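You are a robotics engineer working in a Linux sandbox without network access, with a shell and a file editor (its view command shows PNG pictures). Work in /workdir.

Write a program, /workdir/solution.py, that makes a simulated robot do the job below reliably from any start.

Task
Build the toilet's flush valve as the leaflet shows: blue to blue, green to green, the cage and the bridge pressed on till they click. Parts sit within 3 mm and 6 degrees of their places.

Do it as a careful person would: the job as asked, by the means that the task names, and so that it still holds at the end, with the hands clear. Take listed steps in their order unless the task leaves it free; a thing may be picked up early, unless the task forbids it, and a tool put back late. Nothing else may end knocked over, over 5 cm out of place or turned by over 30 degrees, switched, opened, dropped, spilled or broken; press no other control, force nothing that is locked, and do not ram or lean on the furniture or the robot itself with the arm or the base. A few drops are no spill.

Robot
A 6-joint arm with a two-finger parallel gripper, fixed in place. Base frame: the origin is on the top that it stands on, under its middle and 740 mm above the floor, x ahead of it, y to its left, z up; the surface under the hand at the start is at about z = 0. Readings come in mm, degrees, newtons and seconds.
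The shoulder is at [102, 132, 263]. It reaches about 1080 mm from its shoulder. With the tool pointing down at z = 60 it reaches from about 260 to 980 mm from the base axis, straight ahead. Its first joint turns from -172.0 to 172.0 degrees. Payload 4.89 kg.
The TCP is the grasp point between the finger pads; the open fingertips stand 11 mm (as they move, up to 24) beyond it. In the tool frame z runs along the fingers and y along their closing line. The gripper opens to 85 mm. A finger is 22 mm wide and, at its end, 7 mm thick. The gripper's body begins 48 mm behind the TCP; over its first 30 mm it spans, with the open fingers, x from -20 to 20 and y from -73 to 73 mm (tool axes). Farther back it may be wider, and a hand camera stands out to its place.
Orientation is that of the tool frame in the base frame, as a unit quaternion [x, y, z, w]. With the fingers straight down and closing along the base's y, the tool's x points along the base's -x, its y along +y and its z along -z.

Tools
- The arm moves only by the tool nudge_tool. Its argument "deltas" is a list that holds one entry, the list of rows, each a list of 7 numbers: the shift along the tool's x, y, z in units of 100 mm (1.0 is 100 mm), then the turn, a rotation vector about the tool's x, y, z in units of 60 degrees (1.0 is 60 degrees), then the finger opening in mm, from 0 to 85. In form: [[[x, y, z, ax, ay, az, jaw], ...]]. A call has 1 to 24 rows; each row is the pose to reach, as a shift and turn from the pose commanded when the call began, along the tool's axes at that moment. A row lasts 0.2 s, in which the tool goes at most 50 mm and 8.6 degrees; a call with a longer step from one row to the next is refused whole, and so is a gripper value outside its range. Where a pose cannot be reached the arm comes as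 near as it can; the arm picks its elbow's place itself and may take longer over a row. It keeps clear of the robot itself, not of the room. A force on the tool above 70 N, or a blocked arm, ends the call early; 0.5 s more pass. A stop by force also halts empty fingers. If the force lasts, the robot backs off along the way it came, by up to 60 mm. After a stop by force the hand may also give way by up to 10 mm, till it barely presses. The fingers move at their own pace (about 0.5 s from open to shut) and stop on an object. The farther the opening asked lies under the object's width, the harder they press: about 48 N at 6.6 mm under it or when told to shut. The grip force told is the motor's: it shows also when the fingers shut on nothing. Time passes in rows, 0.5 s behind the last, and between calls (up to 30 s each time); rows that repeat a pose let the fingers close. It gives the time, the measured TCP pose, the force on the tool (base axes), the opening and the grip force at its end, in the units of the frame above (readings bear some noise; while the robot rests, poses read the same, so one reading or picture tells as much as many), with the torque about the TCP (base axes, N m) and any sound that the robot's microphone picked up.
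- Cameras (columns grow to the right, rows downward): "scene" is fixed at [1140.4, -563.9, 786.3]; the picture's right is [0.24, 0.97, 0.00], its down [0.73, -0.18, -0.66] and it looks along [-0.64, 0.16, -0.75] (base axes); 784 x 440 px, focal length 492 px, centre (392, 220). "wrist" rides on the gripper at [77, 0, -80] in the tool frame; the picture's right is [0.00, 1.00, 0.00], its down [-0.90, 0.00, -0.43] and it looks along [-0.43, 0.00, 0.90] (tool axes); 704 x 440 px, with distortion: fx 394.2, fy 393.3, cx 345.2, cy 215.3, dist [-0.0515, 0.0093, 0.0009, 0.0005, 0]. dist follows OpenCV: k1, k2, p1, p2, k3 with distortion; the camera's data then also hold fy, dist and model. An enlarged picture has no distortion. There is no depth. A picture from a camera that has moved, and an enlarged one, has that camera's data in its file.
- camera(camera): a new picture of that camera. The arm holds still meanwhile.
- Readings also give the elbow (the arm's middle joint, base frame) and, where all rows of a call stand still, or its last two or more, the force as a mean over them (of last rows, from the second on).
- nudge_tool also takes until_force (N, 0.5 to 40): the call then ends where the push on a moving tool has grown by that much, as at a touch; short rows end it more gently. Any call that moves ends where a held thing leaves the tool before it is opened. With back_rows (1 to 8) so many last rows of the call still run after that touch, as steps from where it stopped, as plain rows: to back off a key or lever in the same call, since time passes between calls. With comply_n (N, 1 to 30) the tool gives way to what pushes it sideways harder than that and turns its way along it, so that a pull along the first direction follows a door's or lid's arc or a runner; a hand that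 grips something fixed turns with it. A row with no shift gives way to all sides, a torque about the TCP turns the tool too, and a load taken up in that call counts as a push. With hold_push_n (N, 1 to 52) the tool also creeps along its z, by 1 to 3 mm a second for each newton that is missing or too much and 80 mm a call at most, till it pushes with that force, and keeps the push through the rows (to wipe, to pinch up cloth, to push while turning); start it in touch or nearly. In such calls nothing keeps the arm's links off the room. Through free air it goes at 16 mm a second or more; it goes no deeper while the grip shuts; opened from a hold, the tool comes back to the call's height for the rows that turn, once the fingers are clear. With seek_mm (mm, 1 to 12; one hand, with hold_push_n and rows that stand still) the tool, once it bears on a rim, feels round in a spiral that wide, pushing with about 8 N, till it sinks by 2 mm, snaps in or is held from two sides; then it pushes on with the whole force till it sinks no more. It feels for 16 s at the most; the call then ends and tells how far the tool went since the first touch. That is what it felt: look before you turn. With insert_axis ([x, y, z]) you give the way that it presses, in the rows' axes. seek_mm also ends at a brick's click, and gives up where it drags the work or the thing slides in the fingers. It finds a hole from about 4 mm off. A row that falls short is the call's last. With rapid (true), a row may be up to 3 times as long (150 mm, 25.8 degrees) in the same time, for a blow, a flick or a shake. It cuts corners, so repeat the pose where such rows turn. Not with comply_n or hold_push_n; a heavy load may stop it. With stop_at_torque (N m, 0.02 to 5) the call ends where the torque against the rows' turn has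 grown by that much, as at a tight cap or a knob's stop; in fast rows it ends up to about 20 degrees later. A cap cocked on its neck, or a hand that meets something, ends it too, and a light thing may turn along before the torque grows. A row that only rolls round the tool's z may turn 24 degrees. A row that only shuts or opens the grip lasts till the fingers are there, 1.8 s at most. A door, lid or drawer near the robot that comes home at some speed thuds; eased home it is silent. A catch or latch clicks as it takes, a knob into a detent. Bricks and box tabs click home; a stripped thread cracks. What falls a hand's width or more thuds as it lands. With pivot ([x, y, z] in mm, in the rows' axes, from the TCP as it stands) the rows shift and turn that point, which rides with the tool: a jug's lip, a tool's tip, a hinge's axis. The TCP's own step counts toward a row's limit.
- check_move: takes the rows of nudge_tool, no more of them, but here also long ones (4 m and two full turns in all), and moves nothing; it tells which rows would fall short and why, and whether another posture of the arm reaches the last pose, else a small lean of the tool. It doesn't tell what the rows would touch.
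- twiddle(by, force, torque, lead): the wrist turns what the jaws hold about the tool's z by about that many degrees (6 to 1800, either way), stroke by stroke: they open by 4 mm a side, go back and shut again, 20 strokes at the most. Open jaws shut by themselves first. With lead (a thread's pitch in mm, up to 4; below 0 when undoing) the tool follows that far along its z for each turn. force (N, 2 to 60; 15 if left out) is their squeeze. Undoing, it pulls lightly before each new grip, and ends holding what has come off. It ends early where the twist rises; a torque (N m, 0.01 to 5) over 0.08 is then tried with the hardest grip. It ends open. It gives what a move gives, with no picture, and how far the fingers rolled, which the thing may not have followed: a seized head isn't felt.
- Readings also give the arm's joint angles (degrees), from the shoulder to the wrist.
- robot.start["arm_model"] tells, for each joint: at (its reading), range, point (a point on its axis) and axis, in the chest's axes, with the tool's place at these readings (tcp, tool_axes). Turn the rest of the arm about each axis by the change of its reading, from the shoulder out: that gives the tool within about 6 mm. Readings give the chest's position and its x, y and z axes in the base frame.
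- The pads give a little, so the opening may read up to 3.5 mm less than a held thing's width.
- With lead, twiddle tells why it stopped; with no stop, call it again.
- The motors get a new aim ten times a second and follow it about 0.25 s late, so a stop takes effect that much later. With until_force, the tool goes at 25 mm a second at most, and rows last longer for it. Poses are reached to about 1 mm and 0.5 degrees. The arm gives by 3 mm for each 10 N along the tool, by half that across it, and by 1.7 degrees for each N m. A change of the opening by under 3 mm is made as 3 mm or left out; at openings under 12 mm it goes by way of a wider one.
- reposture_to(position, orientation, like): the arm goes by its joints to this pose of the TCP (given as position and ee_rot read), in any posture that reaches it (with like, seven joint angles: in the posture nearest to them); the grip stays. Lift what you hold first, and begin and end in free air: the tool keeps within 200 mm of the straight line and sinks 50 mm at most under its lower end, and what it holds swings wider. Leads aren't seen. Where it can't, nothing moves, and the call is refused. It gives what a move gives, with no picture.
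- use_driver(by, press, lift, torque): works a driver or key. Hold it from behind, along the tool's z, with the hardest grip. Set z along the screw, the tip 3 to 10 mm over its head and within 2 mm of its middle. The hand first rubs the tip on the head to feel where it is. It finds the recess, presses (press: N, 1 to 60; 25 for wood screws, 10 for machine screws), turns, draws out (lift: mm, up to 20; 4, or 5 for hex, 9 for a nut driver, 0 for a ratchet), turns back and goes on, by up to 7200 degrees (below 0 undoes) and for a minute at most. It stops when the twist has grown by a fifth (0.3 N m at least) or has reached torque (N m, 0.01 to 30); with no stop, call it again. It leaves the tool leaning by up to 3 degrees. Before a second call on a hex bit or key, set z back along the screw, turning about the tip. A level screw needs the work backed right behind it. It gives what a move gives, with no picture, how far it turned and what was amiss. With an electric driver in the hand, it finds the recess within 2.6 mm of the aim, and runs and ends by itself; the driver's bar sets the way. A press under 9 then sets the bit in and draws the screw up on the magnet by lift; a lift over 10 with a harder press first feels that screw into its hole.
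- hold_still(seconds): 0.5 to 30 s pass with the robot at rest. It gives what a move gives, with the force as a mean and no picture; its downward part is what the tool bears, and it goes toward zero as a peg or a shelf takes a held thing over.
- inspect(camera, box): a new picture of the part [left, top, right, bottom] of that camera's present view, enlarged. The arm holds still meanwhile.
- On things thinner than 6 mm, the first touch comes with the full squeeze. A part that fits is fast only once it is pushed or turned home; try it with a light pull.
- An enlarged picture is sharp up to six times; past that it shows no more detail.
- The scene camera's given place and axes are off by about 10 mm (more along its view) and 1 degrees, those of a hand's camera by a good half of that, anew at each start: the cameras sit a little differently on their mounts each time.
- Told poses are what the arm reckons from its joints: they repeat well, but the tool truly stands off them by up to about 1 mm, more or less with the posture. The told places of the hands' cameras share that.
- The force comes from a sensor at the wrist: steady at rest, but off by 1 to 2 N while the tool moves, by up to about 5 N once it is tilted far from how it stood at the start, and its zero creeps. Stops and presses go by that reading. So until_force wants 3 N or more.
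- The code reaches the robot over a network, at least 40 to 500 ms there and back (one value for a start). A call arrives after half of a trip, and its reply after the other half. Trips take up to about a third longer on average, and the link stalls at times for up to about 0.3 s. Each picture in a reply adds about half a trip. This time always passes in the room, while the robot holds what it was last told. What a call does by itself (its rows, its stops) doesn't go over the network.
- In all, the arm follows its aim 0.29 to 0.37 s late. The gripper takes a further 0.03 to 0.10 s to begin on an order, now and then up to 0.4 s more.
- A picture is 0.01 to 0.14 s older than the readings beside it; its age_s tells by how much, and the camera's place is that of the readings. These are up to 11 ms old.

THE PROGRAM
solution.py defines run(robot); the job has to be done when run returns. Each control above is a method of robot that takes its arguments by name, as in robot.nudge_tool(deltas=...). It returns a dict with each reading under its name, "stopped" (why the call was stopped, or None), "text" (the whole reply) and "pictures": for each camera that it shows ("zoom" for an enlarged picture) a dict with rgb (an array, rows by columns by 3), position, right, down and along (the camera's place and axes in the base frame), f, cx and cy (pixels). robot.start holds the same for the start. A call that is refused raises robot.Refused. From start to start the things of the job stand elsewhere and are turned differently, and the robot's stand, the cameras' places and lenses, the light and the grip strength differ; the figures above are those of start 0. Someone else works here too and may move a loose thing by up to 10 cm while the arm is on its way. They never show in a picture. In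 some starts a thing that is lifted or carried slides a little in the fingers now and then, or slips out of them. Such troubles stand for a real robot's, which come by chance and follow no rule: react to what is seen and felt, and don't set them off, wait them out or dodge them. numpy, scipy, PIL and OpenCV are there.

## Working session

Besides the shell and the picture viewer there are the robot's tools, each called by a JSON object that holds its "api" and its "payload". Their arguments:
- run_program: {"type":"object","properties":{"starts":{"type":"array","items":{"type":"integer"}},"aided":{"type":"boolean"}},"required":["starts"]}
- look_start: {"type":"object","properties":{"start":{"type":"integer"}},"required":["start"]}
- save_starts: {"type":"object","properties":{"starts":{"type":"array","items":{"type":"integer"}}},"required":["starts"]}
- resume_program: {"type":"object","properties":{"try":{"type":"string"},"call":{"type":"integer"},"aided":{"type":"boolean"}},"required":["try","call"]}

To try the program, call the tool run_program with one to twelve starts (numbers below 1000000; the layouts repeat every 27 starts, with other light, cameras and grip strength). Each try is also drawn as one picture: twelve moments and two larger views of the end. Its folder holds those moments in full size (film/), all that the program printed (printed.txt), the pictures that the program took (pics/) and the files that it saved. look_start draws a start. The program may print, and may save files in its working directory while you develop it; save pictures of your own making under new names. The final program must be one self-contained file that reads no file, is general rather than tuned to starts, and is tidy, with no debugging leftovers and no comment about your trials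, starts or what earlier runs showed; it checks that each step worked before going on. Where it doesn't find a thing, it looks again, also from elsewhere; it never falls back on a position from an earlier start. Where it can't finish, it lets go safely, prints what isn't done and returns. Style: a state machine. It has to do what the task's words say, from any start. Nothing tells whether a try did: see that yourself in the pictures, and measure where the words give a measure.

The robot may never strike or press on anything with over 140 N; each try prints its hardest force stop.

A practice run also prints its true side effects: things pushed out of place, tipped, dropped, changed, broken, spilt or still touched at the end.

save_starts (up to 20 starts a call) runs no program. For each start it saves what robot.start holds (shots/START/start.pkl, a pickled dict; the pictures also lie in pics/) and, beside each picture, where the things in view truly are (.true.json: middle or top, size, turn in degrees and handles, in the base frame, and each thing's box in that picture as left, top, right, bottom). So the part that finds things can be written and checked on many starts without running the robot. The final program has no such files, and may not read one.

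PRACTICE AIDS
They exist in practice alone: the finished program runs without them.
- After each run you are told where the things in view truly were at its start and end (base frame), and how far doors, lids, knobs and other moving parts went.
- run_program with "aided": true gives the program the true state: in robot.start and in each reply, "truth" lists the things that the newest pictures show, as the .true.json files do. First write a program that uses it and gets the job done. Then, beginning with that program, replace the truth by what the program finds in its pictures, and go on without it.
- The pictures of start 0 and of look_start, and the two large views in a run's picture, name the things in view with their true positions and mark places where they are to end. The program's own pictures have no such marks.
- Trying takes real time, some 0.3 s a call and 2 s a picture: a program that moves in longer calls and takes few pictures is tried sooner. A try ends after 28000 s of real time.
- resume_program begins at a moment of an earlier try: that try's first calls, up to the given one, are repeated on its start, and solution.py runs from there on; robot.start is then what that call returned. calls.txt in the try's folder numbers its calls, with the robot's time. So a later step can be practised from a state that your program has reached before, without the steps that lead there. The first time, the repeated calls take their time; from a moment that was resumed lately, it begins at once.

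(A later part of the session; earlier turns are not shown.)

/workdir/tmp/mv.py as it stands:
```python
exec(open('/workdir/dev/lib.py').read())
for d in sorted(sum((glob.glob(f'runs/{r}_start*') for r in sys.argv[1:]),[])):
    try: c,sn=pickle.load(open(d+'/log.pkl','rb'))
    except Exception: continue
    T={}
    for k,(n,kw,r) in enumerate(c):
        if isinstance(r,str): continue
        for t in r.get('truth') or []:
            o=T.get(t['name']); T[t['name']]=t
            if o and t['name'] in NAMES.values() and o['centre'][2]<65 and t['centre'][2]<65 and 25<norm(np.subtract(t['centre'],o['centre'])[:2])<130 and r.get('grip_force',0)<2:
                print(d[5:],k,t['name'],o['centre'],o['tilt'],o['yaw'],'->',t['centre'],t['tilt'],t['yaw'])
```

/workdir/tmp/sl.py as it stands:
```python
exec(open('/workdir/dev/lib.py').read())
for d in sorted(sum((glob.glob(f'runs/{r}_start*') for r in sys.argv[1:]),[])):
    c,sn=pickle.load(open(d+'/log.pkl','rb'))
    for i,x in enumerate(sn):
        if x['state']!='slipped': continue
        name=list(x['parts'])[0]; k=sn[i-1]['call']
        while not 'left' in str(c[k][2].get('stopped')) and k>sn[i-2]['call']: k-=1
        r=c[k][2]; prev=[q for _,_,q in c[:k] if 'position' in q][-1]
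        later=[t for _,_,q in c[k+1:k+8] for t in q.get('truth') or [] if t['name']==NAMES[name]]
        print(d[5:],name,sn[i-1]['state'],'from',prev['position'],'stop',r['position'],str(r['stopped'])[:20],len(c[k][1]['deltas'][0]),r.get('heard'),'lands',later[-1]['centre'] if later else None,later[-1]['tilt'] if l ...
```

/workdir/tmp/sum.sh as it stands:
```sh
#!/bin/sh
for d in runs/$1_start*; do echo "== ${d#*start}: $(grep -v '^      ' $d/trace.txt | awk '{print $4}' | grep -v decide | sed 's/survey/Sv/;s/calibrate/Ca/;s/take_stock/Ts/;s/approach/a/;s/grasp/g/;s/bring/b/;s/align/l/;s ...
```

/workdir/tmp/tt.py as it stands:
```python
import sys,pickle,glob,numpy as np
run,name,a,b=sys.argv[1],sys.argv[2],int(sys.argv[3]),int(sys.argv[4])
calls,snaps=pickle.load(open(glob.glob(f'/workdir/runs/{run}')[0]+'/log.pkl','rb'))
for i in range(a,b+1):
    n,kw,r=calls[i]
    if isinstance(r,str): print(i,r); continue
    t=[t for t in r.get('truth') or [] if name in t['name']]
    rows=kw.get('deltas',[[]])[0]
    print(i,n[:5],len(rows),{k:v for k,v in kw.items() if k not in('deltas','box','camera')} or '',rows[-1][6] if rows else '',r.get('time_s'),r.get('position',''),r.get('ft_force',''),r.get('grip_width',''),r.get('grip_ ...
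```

{"api": "run_program", "payload": {"starts": [26,42,39,47,48,49,50,51,52], "aided": true}}

```text
start 26: the program ran to its end; ended at 447 s after 146 calls; force stops 0; side effects: none; picture: runs/025_start26/film.png
truly, at the start (base frame, mm): flush valve base middle [271.0, -536.0, 63.0], turned 161.0 degrees; valve seal middle [249.0, -294.0, 9.0], turned -166.0 degrees; overflow tube middle [334.0, -264.0, 42.0], turned 178.0 degrees; blue float middle [357.0, -810.0, 18.0], turned -5.0 degrees; green float middle [250.0, -745.0, 18.0], turned -90.0 degrees; large flush button middle [301.0, -762.0, 22.0], turned 55.0 degrees; small flush button middle [364.0, -735.0, 22.0], turned 169.0 degrees; valve cage middle [307.0, -388.0, 33.0], turned -114.0 degrees; button bridge middle [342.0, -923.0, 18.0], turned 2.0 degrees
truly, at the end (base frame, mm): flush valve base middle [271.0, -536.0, 63.0], turned 161.0 degrees; valve seal middle [271.0, -536.0, 35.0], turned -151.0 degrees; overflow tube middle [271.0, -536.0, 64.0], turned 146.0 degrees; blue float middle [327.0, -554.0, 54.0], turned -35.0 degrees; green float middle [216.0, -517.0, 80.0], turned -119.0 degrees; large flush button middle [291.0, -542.0, 134.0], turned 53.0 degrees; small flush button middle [253.0, -529.0, 134.0], turned 176.0 degrees; valve cage middle [271.0, -536.0, 61.0], turned 161.0 degrees; button bridge middle [271.0, -536.0, 122.0], turned 161.0 degrees; valve body tray middle [320.0, -321.0, 9.0], turned -92.0 degrees; flush valve leaflet middle [583.0, -548.0, 133.0], turned -89.0 degrees; valve top tray middle [325.0, -785.0, 11.0], turned -90.0 degrees
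The valve is built.

start 42: the program ran to its end; ended at 454 s after 165 calls; force stops 0; side effects: none; picture: runs/025_start42/film.png
truly, at the start (base frame, mm): flush valve base middle [234.0, -552.0, 63.0], turned 122.0 degrees; valve seal middle [201.0, -359.0, 9.0], turned -90.0 degrees; overflow tube middle [211.0, -275.0, 42.0], turned -104.0 degrees; blue float middle [275.0, -729.0, 18.0], turned 129.0 degrees; green float middle [199.0, -780.0, 18.0], turned 65.0 degrees; large flush button middle [256.0, -854.0, 26.0], turned -88.0 degrees; small flush button middle [211.0, -730.0, 22.0], turned -28.0 degrees; valve cage middle [280.0, -353.0, 33.0], turned 133.0 degrees; button bridge middle [312.0, -903.0, 32.0], turned 89.0 degrees; valve body tray middle [252.0, -315.0, 9.0], turned -90.0 degrees; thread tape reel middle [412.0, 7.0, 23.0], turned -90.0 degrees; thread tape reel middle [410.0, 10.0, 8.0], turned -90.0 degrees; flush valve leaflet middle [524.0, -536.0, 133.0], turned -92.0 degrees
truly, at the end (base frame, mm): flush valve base middle [233.0, -551.0, 63.0], turned 122.0 degrees; valve seal middle [233.0, -551.0, 35.0], turned -38.0 degrees; overflow tube middle [233.0, -551.0, 64.0], turned -100.0 degrees; blue float middle [263.0, -600.0, 54.0], turned 150.0 degrees; green float middle [203.0, -502.0, 80.0], turned 106.0 degrees; large flush button middle [243.0, -568.0, 134.0], turned -92.0 degrees; small flush button middle [222.0, -534.0, 134.0], turned -20.0 degrees; valve cage middle [233.0, -551.0, 61.0], turned -9.0 degrees; button bridge middle [233.0, -551.0, 122.0], turned 122.0 degrees; valve body tray middle [254.0, -315.0, 9.0], turned -90.0 degrees; flush valve leaflet middle [524.0,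 -536.0, 133.0], turned -92.0 degrees; valve top tray middle [259.0, -794.0, 11.0], turned -88.0 degrees
The valve is built.

start 39: the program ran to its end; ended at 474 s after 142 calls; force stops 0; side effects: none; picture: runs/025_start39/film.png
truly, at the start (base frame, mm): flush valve base middle [320.0, -551.0, 63.0], turned -152.0 degrees; valve seal middle [284.0, -270.0, 9.0], turned 86.0 degrees; overflow tube middle [390.0, -276.0, 43.0], turned -94.0 degrees; blue float middle [250.0, -825.0, 18.0], turned -90.0 degrees; green float middle [250.0, -745.0, 18.0], turned -90.0 degrees; large flush button middle [348.0, -743.0, 22.0], turned -93.0 degrees; small flush button middle [377.0, -809.0, 22.0], turned -66.0 degrees; valve cage middle [336.0, -366.0, 33.0], turned -50.0 degrees; button bridge middle [327.0, -921.0, 27.0], turned 14.0 degrees
truly, at the end (base frame, mm): flush valve base middle [320.0, -551.0, 63.0], turned -152.0 degrees; valve seal middle [320.0, -551.0, 35.0], turned 175.0 degrees; overflow tube middle [320.0, -551.0, 64.0], turned -115.0 degrees; blue float middle [372.0, -524.0, 54.0], turned -165.0 degrees; green float middle [269.0, -579.0, 80.0], turned -73.0 degrees; large flush button middle [339.0, -542.0, 134.0], turned -92.0 degrees; small flush button middle [302.0, -561.0, 134.0], turned -17.0 degrees; valve cage middle [320.0, -551.0, 61.0], turned 95.0 degrees; button bridge middle [320.0, -551.0, 122.0], turned -152.0 degrees; flush valve leaflet middle [586.0, -555.0, 133.0], turned -90.0 degrees; valve top tray middle [325.0, -785.0, 11.0], turned -90.0 degrees; valve body tray middle [317.0, -317.0, 9.0], turned -94.0 degrees
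The valve is built.

start 47: the program ran to its end; ended at 437 s after 157 calls; force stops 0; side effects: none; picture: runs/025_start47/film.png
truly, at the start (base frame, mm): flush valve base middle [249.0, -551.0, 63.0], turned -113.0 degrees; valve seal middle [225.0, -360.0, 9.0], turned -90.0 degrees; overflow tube middle [268.0, -256.0, 42.0], turned -118.0 degrees; blue float middle [200.0, -825.0, 18.0], turned -90.0 degrees; green float middle [200.0, -745.0, 18.0], turned -90.0 degrees; large flush button middle [256.0, -741.0, 22.0], turned -86.0 degrees; small flush button middle [304.0, -826.0, 22.0], turned -9.0 degrees; valve cage middle [335.0, -365.0, 47.0], turned -90.0 degrees; button bridge middle [251.0, -932.0, 18.0], turned -179.0 degrees
truly, at the end (base frame, mm): flush valve base middle [249.0, -551.0, 63.0], turned -113.0 degrees; blue float middle [271.0, -498.0, 54.0], turned -113.0 degrees; green float middle [227.0, -604.0, 80.0], turned -63.0 degrees; large flush button middle [256.0, -532.0, 134.0], turned -80.0 degrees; small flush button middle [241.0, -570.0, 134.0], turned 51.0 degrees; valve cage middle [249.0, -551.0, 61.0], turned -113.0 degrees; button bridge middle [249.0, -551.0, 122.0], turned -113.0 degrees; flush valve leaflet middle [522.0, -604.0, 133.0], turned -89.0 degrees; valve top tray middle [275.0, -785.0, 11.0], turned -90.0 degrees; valve body tray middle [275.0, -316.0, 9.0], turned -89.0 degrees
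The valve is built.

start 48: the program ran to its end; ended at 743 s after 223 calls; force stops 0; side effects: none; picture: runs/025_start48/film.png
truly, at the start (base frame, mm): flush valve base middle [261.0, -556.0, 63.0], turned -167.0 degrees; valve seal middle [297.0, -327.0, 9.0], turned -96.0 degrees; overflow tube middle [247.0, -252.0, 42.0], turned 150.0 degrees; blue float middle [250.0, -825.0, 18.0], turned -90.0 degrees; green float middle [380.0, -769.0, 18.0], turned 52.0 degrees; large flush button middle [308.0, -720.0, 22.0], turned -65.0 degrees; small flush button middle [352.0, -851.0, 22.0], turned -63.0 degrees; valve cage middle [372.0, -373.0, 33.0], turned 17.0 degrees; button bridge middle [259.0, -638.0, 24.0], turned 2.0 degrees; valve body tray middle [310.0, -330.0, 9.0], turned -97.0 degrees; thread tape reel middle [462.0, 7.0, 23.0], turned -90.0 degrees; thread tape reel middle [460.0, 10.0, 8.0], turned -90.0 degrees; flush valve leaflet middle [587.0, -530.0, 133.0], turned -90.0 degrees
truly, at the end (base frame, mm): flush valve base middle [261.0, -556.0, 63.0], turned -167.0 degrees; valve seal middle [261.0, -555.0, 35.0], turned -42.0 degrees; overflow tube middle [261.0, -555.0, 64.0], turned 139.0 degrees; blue float middle [318.0, -543.0, 54.0], turned -93.0 degrees; green float middle [205.0, -569.0, 80.0], turned 6.0 degrees; large flush button middle [280.0, -552.0, 134.0], turned -55.0 degrees; small flush button middle [242.0, -560.0, 134.0], turned -4.0 degrees; valve cage middle [261.0, -556.0, 61.0], turned -128.0 degrees; button bridge middle [261.0, -556.0, 122.0], turned -167.0 degrees; valve top tray middle [325.0, -785.0, 11.0], turned -90.0 degrees; valve body tray middle [310.0, -330.0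, 9.0], turned -97.0 degrees; flush valve leaflet middle [587.0, -530.0, 133.0], turned -90.0 degrees
The valve is built.

start 49: the program ran to its end; ended at 391 s after 137 calls; force stops 0; side effects: none; picture: runs/025_start49/film.png
truly, at the start (base frame, mm): flush valve base middle [217.0, -492.0, 63.0], turned -81.0 degrees; valve seal middle [225.0, -310.0, 9.0], turned -90.0 degrees; overflow tube middle [289.0, -199.0, 42.0], turned 82.0 degrees; blue float middle [209.0, -758.0, 18.0], turned 75.0 degrees; green float middle [200.0, -695.0, 18.0], turned -90.0 degrees; large flush button middle [270.0, -676.0, 22.0], turned -172.0 degrees; small flush button middle [270.0, -750.0, 26.0], turned -90.0 degrees; valve cage middle [335.0, -315.0, 47.0], turned -90.0 degrees; button bridge middle [437.0, -791.0, 28.0], turned -171.0 degrees; valve body tray middle [275.0, -265.0, 9.0], turned -90.0 degrees; flush valve leaflet middle [526.0, -514.0, 133.0], turned -90.0 degrees; thread tape reel middle [412.0, 57.0, 23.0], turned -90.0 degrees; thread tape reel middle [410.0, 60.0, 8.0], turned -90.0 degrees
truly, at the end (base frame, mm): flush valve base middle [217.0, -492.0, 63.0], turned -81.0 degrees; valve seal middle [216.0, -493.0, 35.0], turned -22.0 degrees; overflow tube middle [217.0, -493.0, 64.0], turned 54.0 degrees; blue float middle [208.0, -435.0, 54.0], turned 112.0 degrees; green float middle [226.0, -550.0, 80.0], turned -66.0 degrees; large flush button middle [214.0, -472.0, 134.0], turned -168.0 degrees; small flush button middle [220.0, -512.0, 134.0], turned -96.0 degrees; valve cage middle [217.0, -492.0, 61.0], turned -107.0 degrees; button bridge middle [217.0, -492.0, 122.0], turned -81.0 degrees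; valve top tray middle [275.0, -735.0, 11.0], turned -90.0 degrees; flush valve leaflet middle [526.0, -514.0, 133.0], turned -90.0 degrees; valve body tray middle [275.0, -265.0, 9.0], turned -90.0 degrees
The valve is built.

start 50: the program ran to its end; ended at 430 s after 147 calls; force stops 0; side effects: none; picture: runs/025_start50/film.png
truly, at the start (base frame, mm): flush valve base middle [692.0, 110.0, 63.0], turned -172.0 degrees; valve seal middle [913.0, 104.0, 9.0], turned 177.0 degrees; overflow tube middle [993.0, 24.0, 42.0], turned -73.0 degrees; blue float middle [402.0, 68.0, 18.0], turned 76.0 degrees; green float middle [505.0, 100.0, 18.0], turned -180.0 degrees; large flush button middle [535.0, -5.0, 22.0], turned 157.0 degrees; small flush button middle [482.0, -9.0, 22.0], turned -32.0 degrees; valve cage middle [903.0, -5.0, 47.0], turned 177.0 degrees; button bridge middle [604.0, -64.0, 29.0], turned -173.0 degrees; valve top tray middle [465.0, 25.0, 11.0], turned 180.0 degrees
truly, at the end (base frame, mm): flush valve base middle [692.0, 110.0, 63.0], turned -172.0 degrees; valve seal middle [692.0, 110.0, 35.0], turned -177.0 degrees; overflow tube middle [692.0, 110.0, 64.0], turned -72.0 degrees; blue float middle [750.0, 118.0, 54.0], turned 124.0 degrees; green float middle [635.0, 102.0, 80.0], turned -91.0 degrees; large flush button middle [712.0, 112.0, 134.0], turned 173.0 degrees; small flush button middle [672.0, 107.0, 134.0], turned -16.0 degrees; valve cage middle [692.0, 110.0, 61.0], turned -176.0 degrees; button bridge middle [692.0, 110.0, 122.0], turned -172.0 degrees; valve top tray middle [465.0, 25.0, 11.0], turned 180.0 degrees; flush valve leaflet middle [700.0, -226.0, 133.0], turned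 -180.0 degrees; valve body tray middle [956.0, 52.0, 9.0], turned 177.0 degrees
The valve is built.

start 51: the program ran to its end; ended at 430 s after 150 calls; force stops 0; side effects: none; picture: runs/025_start51/film.png
truly, at the start (base frame, mm): flush valve base middle [262.0, -491.0, 63.0], turned -150.0 degrees; valve seal middle [204.0, -304.0, 9.0], turned -93.0 degrees; overflow tube middle [270.0, -243.0, 42.0], turned -16.0 degrees; blue float middle [200.0, -775.0, 18.0], turned -90.0 degrees; green float middle [200.0, -695.0, 18.0], turned -90.0 degrees; large flush button middle [315.0, -803.0, 18.0], turned -50.0 degrees; small flush button middle [243.0, -720.0, 22.0], turned 103.0 degrees; valve cage middle [314.0, -315.0, 47.0], turned -93.0 degrees; button bridge middle [360.0, -803.0, 31.0], turned -74.0 degrees; valve top tray middle [275.0, -735.0, 11.0], turned -90.0 degrees; flush valve leaflet middle [522.0, -515.0, 133.0], turned -91.0 degrees; valve body tray middle [257.0, -262.0, 9.0], turned -93.0 degrees
truly, at the end (base frame, mm): flush valve base middle [262.0, -492.0, 63.0], turned -150.0 degrees; valve seal middle [262.0, -492.0, 35.0], turned -59.0 degrees; overflow tube middle [262.0, -491.0, 64.0], turned -112.0 degrees; blue float middle [312.0, -463.0, 54.0], turned -112.0 degrees; green float middle [212.0, -521.0, 80.0], turned -72.0 degrees; large flush button middle [279.0, -482.0, 134.0], turned 48.0 degrees; small flush button middle [244.0, -502.0, 134.0], turned 47.0 degrees; valve cage middle [262.0, -492.0, 61.0], turned -98.0 degrees; button bridge middle [262.0, -492.0, 122.0], turned -150.0 degrees; flush valve leaflet middle [522.0, -515.0, 133.0], turned -91.0 degrees; valve body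 tray middle [257.0, -263.0, 9.0], turned -93.0 degrees; valve top tray middle [275.0, -735.0, 11.0], turned -90.0 degrees
The valve is built.

start 52: the program ran to its end; ended at 485 s after 148 calls; force stops 0; side effects: none; picture: runs/025_start52/film.png
truly, at the start (base frame, mm): flush valve base middle [194.0, -554.0, 63.0], turned 165.0 degrees; valve seal middle [196.0, -331.0, 9.0], turned 7.0 degrees; overflow tube middle [298.0, -282.0, 42.0], turned -150.0 degrees; blue float middle [214.0, -853.0, 18.0], turned 119.0 degrees; green float middle [255.0, -747.0, 18.0], turned -20.0 degrees; large flush button middle [315.0, -799.0, 17.0], turned 89.0 degrees; small flush button middle [203.0, -762.0, 22.0], turned 31.0 degrees; valve cage middle [295.0, -347.0, 32.0], turned 130.0 degrees; button bridge middle [360.0, -785.0, 30.0], turned -90.0 degrees
truly, at the end (base frame, mm): flush valve base middle [194.0, -554.0, 63.0], turned 165.0 degrees; valve seal middle [195.0, -555.0, 35.0], turned 26.0 degrees; overflow tube middle [194.0, -555.0, 64.0], turned -96.0 degrees; blue float middle [250.0, -569.0, 54.0], turned 80.0 degrees; green float middle [138.0, -539.0, 80.0], turned -81.0 degrees; large flush button middle [213.0, -560.0, 134.0], turned -86.0 degrees; small flush button middle [175.0, -548.0, 134.0], turned 66.0 degrees; valve cage middle [194.0, -554.0, 61.0], turned -4.0 degrees; button bridge middle [194.0, -554.0, 122.0], turned 165.0 degrees; valve top tray middle [275.0, -785.0, 11.0], turned -90.0 degrees; valve body tray middle [275.0, -315.0, 9.0], turned -90.0 degrees; flush valve leaflet middle [532.0, -554.0, 133.0], turned -89.0 degrees
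The valve is built.
```

```bash
cd /workdir && sh tmp/sum.sh 025 && python3 tmp/sl.py 025 | cut -c1-200 && python3 tmp/mv.py 025 | cut -c1-200; cat tmp/tr.sh
```

```text
== 26: Sv Ca Ts + + + + + + a g b l i r c p c | + finish 
== 39: Sv Ca Ts + + + + + + + + finish 
== 42: Sv Ca Ts a g slipped S + + + + a g b l l i stuck l i stuck l l i stuck l i stuck r c | + + + finish 
== 47: Sv Ca Ts a g slipped S + + + + + + + a g b l i r c p c | finish 
== 48: Sv Ca Ts a g b slipped c c p c S + + a g b l i r + + + a g b l i r a g slipped S + + a g recover a a g b l i r + finish 
      #18 stopped in row 8: the held thing left the tool; the commanded pose is now the measured one | thud F[-0.1, 0.2,
== 49: Sv Ca Ts + + + + + + + + finish 
== 50: Sv Ca Ts + + + a g recover a + + + + + finish 
== 51: Sv Ca Ts + + + a g recover a + + + + + finish 
== 52: Sv Ca Ts + + + + + + + + finish 
025_start42 seal grasp from [198.8, -376.3, 34.9] stop [199.0, -375.7, 61.4] stopped in row 4: th 13 None lands [203.0, -360.0, 9.0] 0
025_start47 seal grasp from [214.3, -373.8, 34.5] stop [214.1, -373.4, 77.4] stopped in row 6: th 13 None lands [225.0, -361.0, 9.0] 0
025_start48 seal bring from [301.4, -311.7, 131.7] stop [289.5, -461.9, 160.3] stopped in row 8: th 13 thud lands [289.0, -452.0, 14.0] 26
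025_start48 bridge grasp from [60.6, -455.0, 28.9] stop [60.2, -455.0, 130.5] stopped in row 12: t 13 None lands [64.0, -470.0, 18.0] 0
025_start48 189 small flush button [352.0, -851.0, 22.0] 0 -63.0 -> [394.0, -781.0, 22.0] 180 -38.0
025_start50 69 blue float [402.0, 68.0, 18.0] 0 76.0 -> [420.0, 120.0, 18.0] 0 76.0
025_start51 68 blue float [200.0, -775.0, 18.0] 0 -90.0 -> [195.0, -745.0, 18.0] 0 -89.0
#!/bin/sh
# tr.sh RUN START PART [n]
awk -v p="[$3" 'substr($0,1,6)!="      "{on=index($0,p)>0} on' runs/$1_start$2/trace.txt | grep -v ' decide .* w[0-9.]* cost.*fit$' | sed 's/; the commanded pose is now the measured one//; s/ \[[a-z ]*\] cpu/ c/; s/stopped in row/row/' | cut -c1-150 | head -${4:-40}
```

```bash
cd /workdir && sh tmp/tr.sh 025 42 "green float" 70; python3 tmp/tt.py 025_start42 "green float" 80 125 | cut -c1-150
```

```text
 259.1 #91 v26 tick_off c0 at [277.6, -566.0, 194.4] w45.1
 259.1 #91 v26 decide c1 at [277.6, -566.0, 194.4] w45.1 cost27 lean0 open51 
 263.4 #93 v27 approach c1 at [198.4, -779.7, 124.8] w51.1 cost26 lean0 open51 
      track green float share1.00 [0.4, 0.0, -0.1] mark0.77
 275.9 #97 v27 grasp c0 at [198.8, -779.6, 129.8] w36.0
 275.9 #97 v27 decide c0 at [198.8, -779.6, 129.8] w36.0 cost26 lean0 open51 
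 279.9 #98 v27 bring c0 at [203.6, -502.3, 170.6] w36.0 cost14 lean0 open45 fit
 285.2 #101 v28 align c1 at [203.1, -502.4, 155.7] w36.0 cost28 lean12 open45 fit
      held [-5.2, 0.5, 1.5] [0.5, 12.5, -0.1] share0.98 mark0.44
      track base share0.51 [-0.4, 0.2, -0.0] mark0.70 fresh
 285.2 #102 v29 align c1 at [203.1, -502.1, 155.9] w36.0 cost27 lean12 open45 fit
      held [0.0, 0.0, 0.0] [-0.0, 0.0, 0.0] share0.98 mark0.40
      track base share0.68 [0.3, -0.5, 0.0] mark0.72 fresh
 288.8 #103 v29 insert c0 at [203.1, -501.4, 143.7] w36.0
      #103 row 9: the force on the tool changed by as much as was asked; the commanded pos | None F[-1.5, 3.2, 0.3]
 290.3 #104 v29 stuck c0 at [203.4, -502.8, 164.5] w36.0
 290.3 #105 v30 align c1 at [203.5, -502.6, 164.8] w36.0 cost27 lean13 open45 fit
      held [0.1, 0.0, 0.1] [-0.0, 0.1, 0.0] share0.98 mark0.43
      track base share0.70 [0.2, 0.0, -0.0] mark0.72 fresh
 293.9 #106 v30 insert c0 at [202.9, -503.2, 145.4] w36.0
      #106 row 10: the force on the tool changed by as much as was asked; the commanded po | None F[-0.1, 0.4, 0.5]
 302.6 #109 v30 stuck c0 at [202.4, -499.7, 163.7] w36.0
      #107 row 3: it sank and bears again, or is held from two sides; the commanded pose i | None F[0.2, -1.2, -0.1]
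      #108 row 3: the force on the tool changed by as much as was asked; the commanded pos | None F[-0.1, -0.8, 1.0]
 305.5 #111 v31 align c1 at [202.8, -501.6, 154.6] w36.0 cost19 lean6 open45 fit
      held [3.7, -0.3, 1.7] [-0.8, -6.4, -0.1] share0.93 mark0.49
      track base share0.68 [-0.1, -0.1, -0.0] mark0.73 fresh
 305.5 #112 v32 align c1 at [202.6, -501.3, 154.6] w36.0 cost13 lean2 open45 fit
      held [2.1, 0.5, 4.4] [0.6, -4.3, -0.0] share0.82 mark0.63
      track base share0.62 [-0.4, 0.2, -0.0] mark0.72 fresh
 310.6 #113 v32 insert c0 at [203.2, -502.6, 110.0] w36.0
      #113 row 18: the force on the tool changed by as much as was asked; the commanded po | None F[1.2, -4.1, -1.7]
 313.0 #114 v32 stuck c0 at [201.9, -500.8, 159.4] w36.0
 313.0 #115 v33 align c1 at [202.0, -500.5, 159.2] w36.0 cost19 lean1 open45 fit
      held [-1.2, -0.0, 3.3] [0.4, -1.9, -0.0] share0.79 mark0.75
      track base share0.56 [-2.1, 3.1, -0.0] mark0.52 fresh
 316.4 #116 v33 insert c0 at [200.3, -498.0, 139.9] w36.0
      #116 row 10: the force on the tool changed by as much as was asked; the commanded po | None F[0.0, -0.5, 0.7]
 325.8 #118 v33 stuck c0 at [202.9, -502.3, 80.4] w36.0
      #117 row 3: it sank and bears again, or is held from two sides; the commanded pose i | None F[-0.5, -0.2, 0.8]
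 329.6 #121 v34 release c0 at [202.8, -502.1, 167.6] w44.9
      under share0.32 mark0.42
 332.1 #123 v35 check c2 at [194.5, -462.6, 220.1] w44.9
      track base share0.84 [1.5, -2.0, 0.0] mark0.72 fresh
      off [-0.0, -0.1, 0.7] tilt0.5 r0.71 base0.62
80 nudge 20 {'until_force': 7} 59.0 232.1 [274.5, -728.7, 40.0] [-0.3, -0.1, -0.4] 59.2 0.1   | [199.0, -780.0, 18.0] y65.0 t0
81 nudge 3  31.0 233.8 [274.5, -728.7, 40.3] [-0.2, 0.0, 0.1] 37.6 44.6   | [199.0, -780.0, 18.0] y65.0 t0
82 nudge 13  31.0 237.2 [274.5, -728.5, 140.8] [0.1, -0.6, -0.9] 37.6 44.3   | [199.0, -780.0, 18.0] y65.0 t0
83 nudge 15  31.0 241.2 [265.4, -601.5, 182.7] [0.0, 0.0, 0.3] 37.6 44.8   | [199.0, -780.0, 18.0] y65.0 t0
84 inspe 0   None       | [199.0, -780.0, 18.0] y65.0 t0
85 nudge 21 {'until_force': 12} 31.0 247.0 [264.3, -601.1, 118.4] [0.1, -0.1, -0.2] 37.6 44.5   | [199.0, -780.0, 18.0] y65.0 t0
86 nudge 17 {'until_force': 12} 31.0 251.2 [264.6, -600.6, 77.7] [-1.0, 3.9, 7.3] 37.6 44.4   | [199.0, -780.0, 18.0] y65.0 t0
87 inspe 0   None       | [199.0, -780.0, 18.0] y65.0 t0
88 nudge 3  45.0 253.3 [264.5, -600.5, 77.7] [0.1, -0.3, 0.0] 45.1 0.0   | [199.0, -780.0, 18.0] y65.0 t0
89 nudge 8  45.0 255.6 [264.3, -600.9, 166.1] [-0.1, -0.2, -0.4] 45.1 0.0   | [199.0, -780.0, 18.0] y65.0 t0
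90 nudge 11  45.0 259.1 [277.5, -566.3, 194.2] [-0.4, -0.5, -0.6] 45.1 0.2   | [199.0, -780.0, 18.0] y65.0 t0
91 inspe 0   None       | [199.0, -780.0, 18.0] y65.0 t0
92 nudge 9  51.0 263.4 [198.3, -780.0, 124.7] [-0.1, -0.6, 0.0] 51.1 0.0   | [199.0, -780.0, 18.0] y65.0 t0
93 inspe 0   None       | [199.0, -780.0, 18.0] y65.0 t0
94 nudge 21 {'until_force': 7} 51.0 269.7 [198.4, -780.3, 38.1] [-0.2, -0.2, 0.0] 51.1 0.0   | [199.0, -780.0, 18.0] y65.0 t0
95 nudge 3 {'until_force': 7} 51.0 271.1 [198.7, -780.0, 27.8] [0.2, -0.1, -0.1] 51.1 0.1   | [199.0, -780.0, 18.0] y65.0 t0
96 nudge 3  31.0 272.6 [198.7, -779.9, 28.0] [0.0, 0.0, 0.3] 36.0 30.9   | [199.0, -780.0, 18.0] y65.0 t0
97 nudge 13  31.0 275.9 [198.8, -779.6, 129.8] [0.1, 0.0, -0.4] 36.0 30.8   | [199.0, -780.0, 120.0] y65.0 t0
98 nudge 15  31.0 279.9 [203.6, -502.3, 170.6] [0.0, 0.1, -0.4] 36.0 29.6   | [204.0, -502.0, 166.0] y107.0 t0
99 inspe 0   None       | [204.0, -502.0, 166.0] y107.0 t0
100 nudge 6  31.0 283.3 [203.6, -502.6, 170.7] [0.1, -0.1, -0.2] 36.0 29.2   | [204.0, -503.0, 167.0] y107.0 t13
101 nudge 6 {'until_force': 7} 31.0 285.2 [203.1, -502.4, 155.7] [-0.5, -0.3, -0.4] 36.0 29.3   | [203.0, -503.0, 151.0] y107.0 t13
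102 inspe 0   None       | [203.0, -503.0, 151.0] y107.0 t13
103 nudge 21 {'until_force': 12} 31.0 288.8 [203.1, -501.4, 143.7] [-1.5, 3.2, 0.3] 36.0 29.1 stopped in row 9: the force on the tool   | [203.0, -503
104 nudge 4  31.0 290.3 [203.4, -502.8, 164.5] [-0.2, -0.3, -1.2] 36.0 29.2   | [204.0, -504.0, 160.0] y107.0 t12
105 inspe 0   None       | [204.0, -504.0, 160.0] y107.0 t12
106 nudge 21 {'until_force': 12} 31.0 293.9 [202.9, -503.2, 145.4] [-0.1, 0.4, 0.5] 36.0 29.0 stopped in row 10: the force on the tool  | [203.0, -504
107 nudge 3 {'hold_push_n': 8, 'seek_mm': 4, 'insert_axis': [0.2173415904720406, 0.010402715420566061, 0.9760401715928307]} 31.0 299.6 [202.5, -500.1,
108 nudge 14 {'until_force': 12} 31.0 300.9 [202.5, -500.2, 133.4] [-0.1, -0.8, 1.0] 36.0 29.5 stopped in row 3: the force on the tool   | [203.0, -50
109 nudge 5  31.0 302.6 [202.4, -499.7, 163.7] [0.0, -0.1, -0.3] 36.0 28.9   | [203.0, -501.0, 160.0] y107.0 t12
110 inspe 0   None       | [203.0, -501.0, 160.0] y107.0 t12
111 nudge 5 {'until_force': 7} 31.0 305.5 [202.8, -501.6, 154.6] [-0.3, -0.3, -0.4] 36.0 28.8   | [203.0, -501.0, 154.0] y107.0 t7
112 inspe 0   None       | [203.0, -501.0, 154.0] y107.0 t7
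113 nudge 21 {'until_force': 12} 31.0 310.6 [203.2, -502.6, 110.0] [1.2, -4.1, -1.7] 36.0 28.4 stopped in row 18: the force on the tool  | [203.0, -50
114 nudge 8  31.0 313.0 [201.9, -500.8, 159.4] [0.0, 0.0, -0.5] 36.0 28.7   | [202.0, -500.0, 159.0] y107.0 t2
115 inspe 0   None       | [202.0, -500.0, 159.0] y107.0 t2
116 nudge 21 {'until_force': 12} 31.0 316.4 [200.3, -498.0, 139.9] [0.0, -0.5, 0.7] 36.0 27.9 stopped in row 10: the force on the tool  | [200.0, -498
117 nudge 3 {'hold_push_n': 8, 'seek_mm': 4, 'insert_axis': [0.003982239849986201, 0.012002694808894552, 0.9999200353443778]} 31.0 324.6 [202.8, -502.
118 nudge 2 {'until_force': 12} 31.0 325.8 [202.9, -502.3, 80.4] [0.1, 0.3, 2.8] 36.0 28.7   | [203.0, -502.0, 80.0] y107.0 t0
119 inspe 0   None       | [203.0, -502.0, 80.0] y107.0 t0
120 nudge 3  45.0 327.5 [202.7, -502.0, 79.1] [-0.3, -0.3, 0.3] 44.9 0.0   | [203.0, -502.0, 80.0] y106.0 t0
121 nudge 7  45.0 329.6 [202.8, -502.1, 167.6] [0.1, -0.1, -0.5] 44.9 0.1   | [203.0, -502.0, 80.0] y106.0 t0
122 nudge 5  45.0 332.1 [194.2, -462.9, 220.2] [-0.3, -0.7, 0.0] 44.9 0.1   | [203.0, -502.0, 80.0] y106.0 t0
123 inspe 0   None       | [203.0, -502.0, 80.0] y106.0 t0
124 nudge 15  60.0 346.6 [311.6, -899.4, 126.8] [-0.1, 0.0, -0.1] 60.0 0.0   | [203.0, -502.0, 80.0] y106.0 t0
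125 inspe 0   None       | [203.0, -502.0, 80.0] y106.0 t0
```

```bash
cd /workdir && sh tmp/tr.sh 025 42 "seal" 14; sh tmp/tr.sh 025 47 "seal" 12; sh tmp/tr.sh 025 48 "seal" 14
```

```text
   0.0 #1 v0 survey c4 at [420.1, -216.4, 347.3] w85.2
  16.8 #7 v3 calibrate c5 at [269.4, -571.2, 265.5] w85.2
  28.4 #11 v5 take_stock c16 at [247.5, -794.4, 269.9] w85.2
  28.4 #11 v5 decide c2 at [247.5, -794.4, 269.9] w85.2 cost68 lean0 open27.2 
  50.6 #13 v6 approach c1 at [199.9, -375.3, 128.9] w26.8 cost64 lean0 open27.2 
      track seal share0.91 [0.6, -0.1, 0.1] mark0.84
  61.0 #17 v6 grasp c0 at [199.0, -375.7, 61.4] w8.8
      #17 row 4: the held thing left the tool | None F[0.5, 0.0, -0.2]
  64.5 #19 v6 slipped c0 at [198.6, -375.6, 128.9] w20.8
  64.5 #19 v6 decide c0 at [198.6, -375.6, 128.9] w20.8 cost64 lean0 open27.2 
  68.7 #21 v7 search c2 at [218.9, -304.3, 287.7] w20.8
      track cage share1.00 [-13.1, -2.4, 0.1] mark0.74 fresh
  68.7 #21 v7 decide c1 at [218.9, -304.3, 287.7] w20.8 cost71 lean0 open27.2 
  74.5 #23 v8 approach c1 at [195.3, -343.1, 128.7] w26.8 cost68 lean0 open27.2 
   7.5 #2 v0 survey c5 at [208.8, -421.6, 374.0] w85.1
  19.5 #8 v3 calibrate c4 at [287.7, -518.5, 265.0] w85.1
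  29.4 #12 v5 take_stock c21 at [270.6, -325.3, 254.9] w85.1
  29.4 #12 v5 decide c2 at [270.6, -325.3, 254.9] w85.1 cost62 lean0 open27.2 
  56.8 #14 v6 approach c1 at [214.5, -373.8, 129.0] w27.7 cost63 lean0 open27.2 
      track seal share0.91 [-0.3, -0.1, -0.7] mark0.82
  67.1 #18 v6 grasp c0 at [214.1, -373.4, 77.4] w7.6
      #18 row 6: the held thing left the tool | None F[-0.4, 0.2, -0.2]
  70.4 #20 v6 slipped c0 at [213.8, -373.4, 129.2] w21.6
  70.4 #20 v6 decide c0 at [213.8, -373.4, 129.2] w21.6 cost63 lean0 open27.2 
  74.7 #22 v7 search c1 at [187.0, -396.2, 273.0] w21.6
  74.7 #22 v7 decide c1 at [187.0, -396.2, 273.0] w21.6 cost64 lean5 open27.2 
   0.0 #1 v0 survey c4 at [407.6, -201.3, 248.8] w85.2
  17.2 #7 v3 calibrate c5 at [288.2, -569.5, 265.6] w85.2
  28.5 #11 v5 take_stock c18 at [343.2, -341.8, 246.7] w85.2
  28.5 #11 v5 decide c3 at [343.2, -341.8, 246.7] w85.2 cost56 lean0 open27.2 
  51.8 #13 v6 approach c1 at [300.4, -311.8, 129.5] w27.3 cost54 lean0 open27.2 
      track seal share1.00 [0.2, -0.1, -0.5] mark0.82
  64.8 #17 v6 grasp c0 at [301.4, -311.7, 131.7] w12.4
  64.8 #17 v6 decide c0 at [301.4, -311.7, 131.7] w12.4 cost54 lean0 open27.2 
  67.2 #18 v6 bring c0 at [289.5, -461.9, 160.3] w7.8 cost20 lean0 open21.2 fit
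      #18 row 8: the held thing left the tool | thud F[-0.1, 0.2, -0.2]
  70.1 #20 v6 slipped c0 at [289.4, -461.7, 170.5] w21.7
  72.4 #22 v7 check c1 at [259.3, -551.6, 161.2] w21.7
      track base share0.74 [-0.0, -0.3, -0.0] mark0.71 fresh
      off none
```

```bash
cd /workdir && cat tmp/held.py; echo ----; cat tmp/hd3.py; echo ----; cat tmp/sl.py
```

```text
exec(open('/workdir/dev/lib.py').read())
import collections
run=sys.argv[1]; only=sys.argv[2:] ; rows=collections.defaultdict(list)
P={p.name:p for p in valve_parts()}
for d in sorted(glob.glob(f'runs/{run}_start*')):
    c,sn=pickle.load(open(d+'/log.pkl','rb'))
    for i,x in enumerate(sn):
        if x['state']!='align' or x['hold'] is None: continue
        name=list(x['parts'])[0]; k=max(j for j in range(x['call']+1) if c[j][0]=='inspect'); r=c[k][2]
        t=[t for t in r.get('truth') or [] if t['name']==NAMES[name]]
        if not t: continue
        tool=pose_of(r['pictures']['zoom'])@inverse(CAMERA); pose=tool@inverse(x['hold']); e=carry(pose,P[name].shape.middle)-t[0]['centre']
        rows[name].append((d[9:].replace('start',''),k,e,angle(pose[:3,2],Z),t[0]['tilt']))
for n,L in rows.items():
    E=np.array([l[2] for l in L]); print(n,len(L),'mean',E.mean(0),'sd',E.std(0))
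    print('   ',*[f"{s}#{k}{np.round(e,1).tolist()}t{a:.0f}/{b}" for s,k,e,a,b in L if norm(e)>2.3 or abs(a-b)>2.5 or n in only])
----
__name__='x'; exec(open('tmp/hd2.py').read())
def make(d,r,margin,log=False):
  def fn(self,hold,view,o):
    (hand, held), view.hand = view.hand, view.hand[:1]
    tool, expected, (slide, tip) = hand.pose, held.pose, hold.part.sway
    valve=placed(self.base)
    if hold.part.name=='seal' and not o['nth']:
        pass
    held.doubt=(d,d,d,r,r,r*bool(held.shape.boxes)); adjust([held],[view],valve,FINE)
    r0=view.agreement(held,valve)[1]; best=(max(GOOD-0.1,r0+margin),held.pose if r0>GOOD-.1 else expected)
    across, closing = np.abs(hold.pose[:3, :2].T)
    held.doubt = np.r_[np.maximum(slide * (1 - closing), 0.5), np.maximum(1 + 6 * closing, tip * across)]
    held.doubt[5] *= bool(held.shape.boxes)
    pads = carry(tool, (tip_of(hold.width) - 10) * Z); r1=(-1,None)
    for down, swing in itertools.product(range(0, 3 * slide, 5), (0, -9, 9, -18, 18)):
        held.pose = frame(-down * Z) @ turned_about(pads, swing * tool[:3, 1]) @ expected
        adjust([held], [view], valve, (3, 2.5, 2, 2) + FINE + FINE[-2:])
        change = inverse(expected) @ held.pose
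        r1=max(r1,(view.agreement(held, valve)[1],held.pose,change),key=first)
        rating = view.agreement(held, valve)[1] - 0.004 * norm(change[:3, 3]) - 0.002 * norm(turn_of(change))
        best = max(best, (rating, held.pose), key=first)
    if log and r1[0]-r0>0.04: print(f"   {o['run']}#{o['view']} {hold.part.name} r0 {r0:.2f} r1 {r1[0]:.2f} {np.round(r1[2][:3,3],1)} {np.round(turn_of(r1[2]))} true err of expected {np.round(carry(expected,held.shape.middle)-o['t']['centre'],1)} t{o['t']['tilt']}")
    return Hold(hold.part, inverse(best[1]) @ tool, hold.width)
  return fn
d,r,m=map(float,sys.argv[1:4]); evaluate(make(d,r,m,len(sys.argv)>4),verbose=True)
----
exec(open('/workdir/dev/lib.py').read())
for d in sorted(sum((glob.glob(f'runs/{r}_start*') for r in sys.argv[1:]),[])):
    c,sn=pickle.load(open(d+'/log.pkl','rb'))
    for i,x in enumerate(sn):
        if x['state']!='slipped': continue
        name=list(x['parts'])[0]; k=sn[i-1]['call']
        while not 'left' in str(c[k][2].get('stopped')) and k>sn[i-2]['call']: k-=1
        r=c[k][2]; prev=[q for _,_,q in c[:k] if 'position' in q][-1]
        later=[t for _,_,q in c[k+1:k+8] for t in q.get('truth') or [] if t['name']==NAMES[name]]
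        print(d[5:],name,sn[i-1]['state'],'from',prev['position'],'stop',r['position'],str(r['stopped'])[:20],len(c[k][1]['deltas'][0]),r.get('heard'),'lands',later[-1]['centre'] if later else None,later[-1]['tilt'] if later else None)
```

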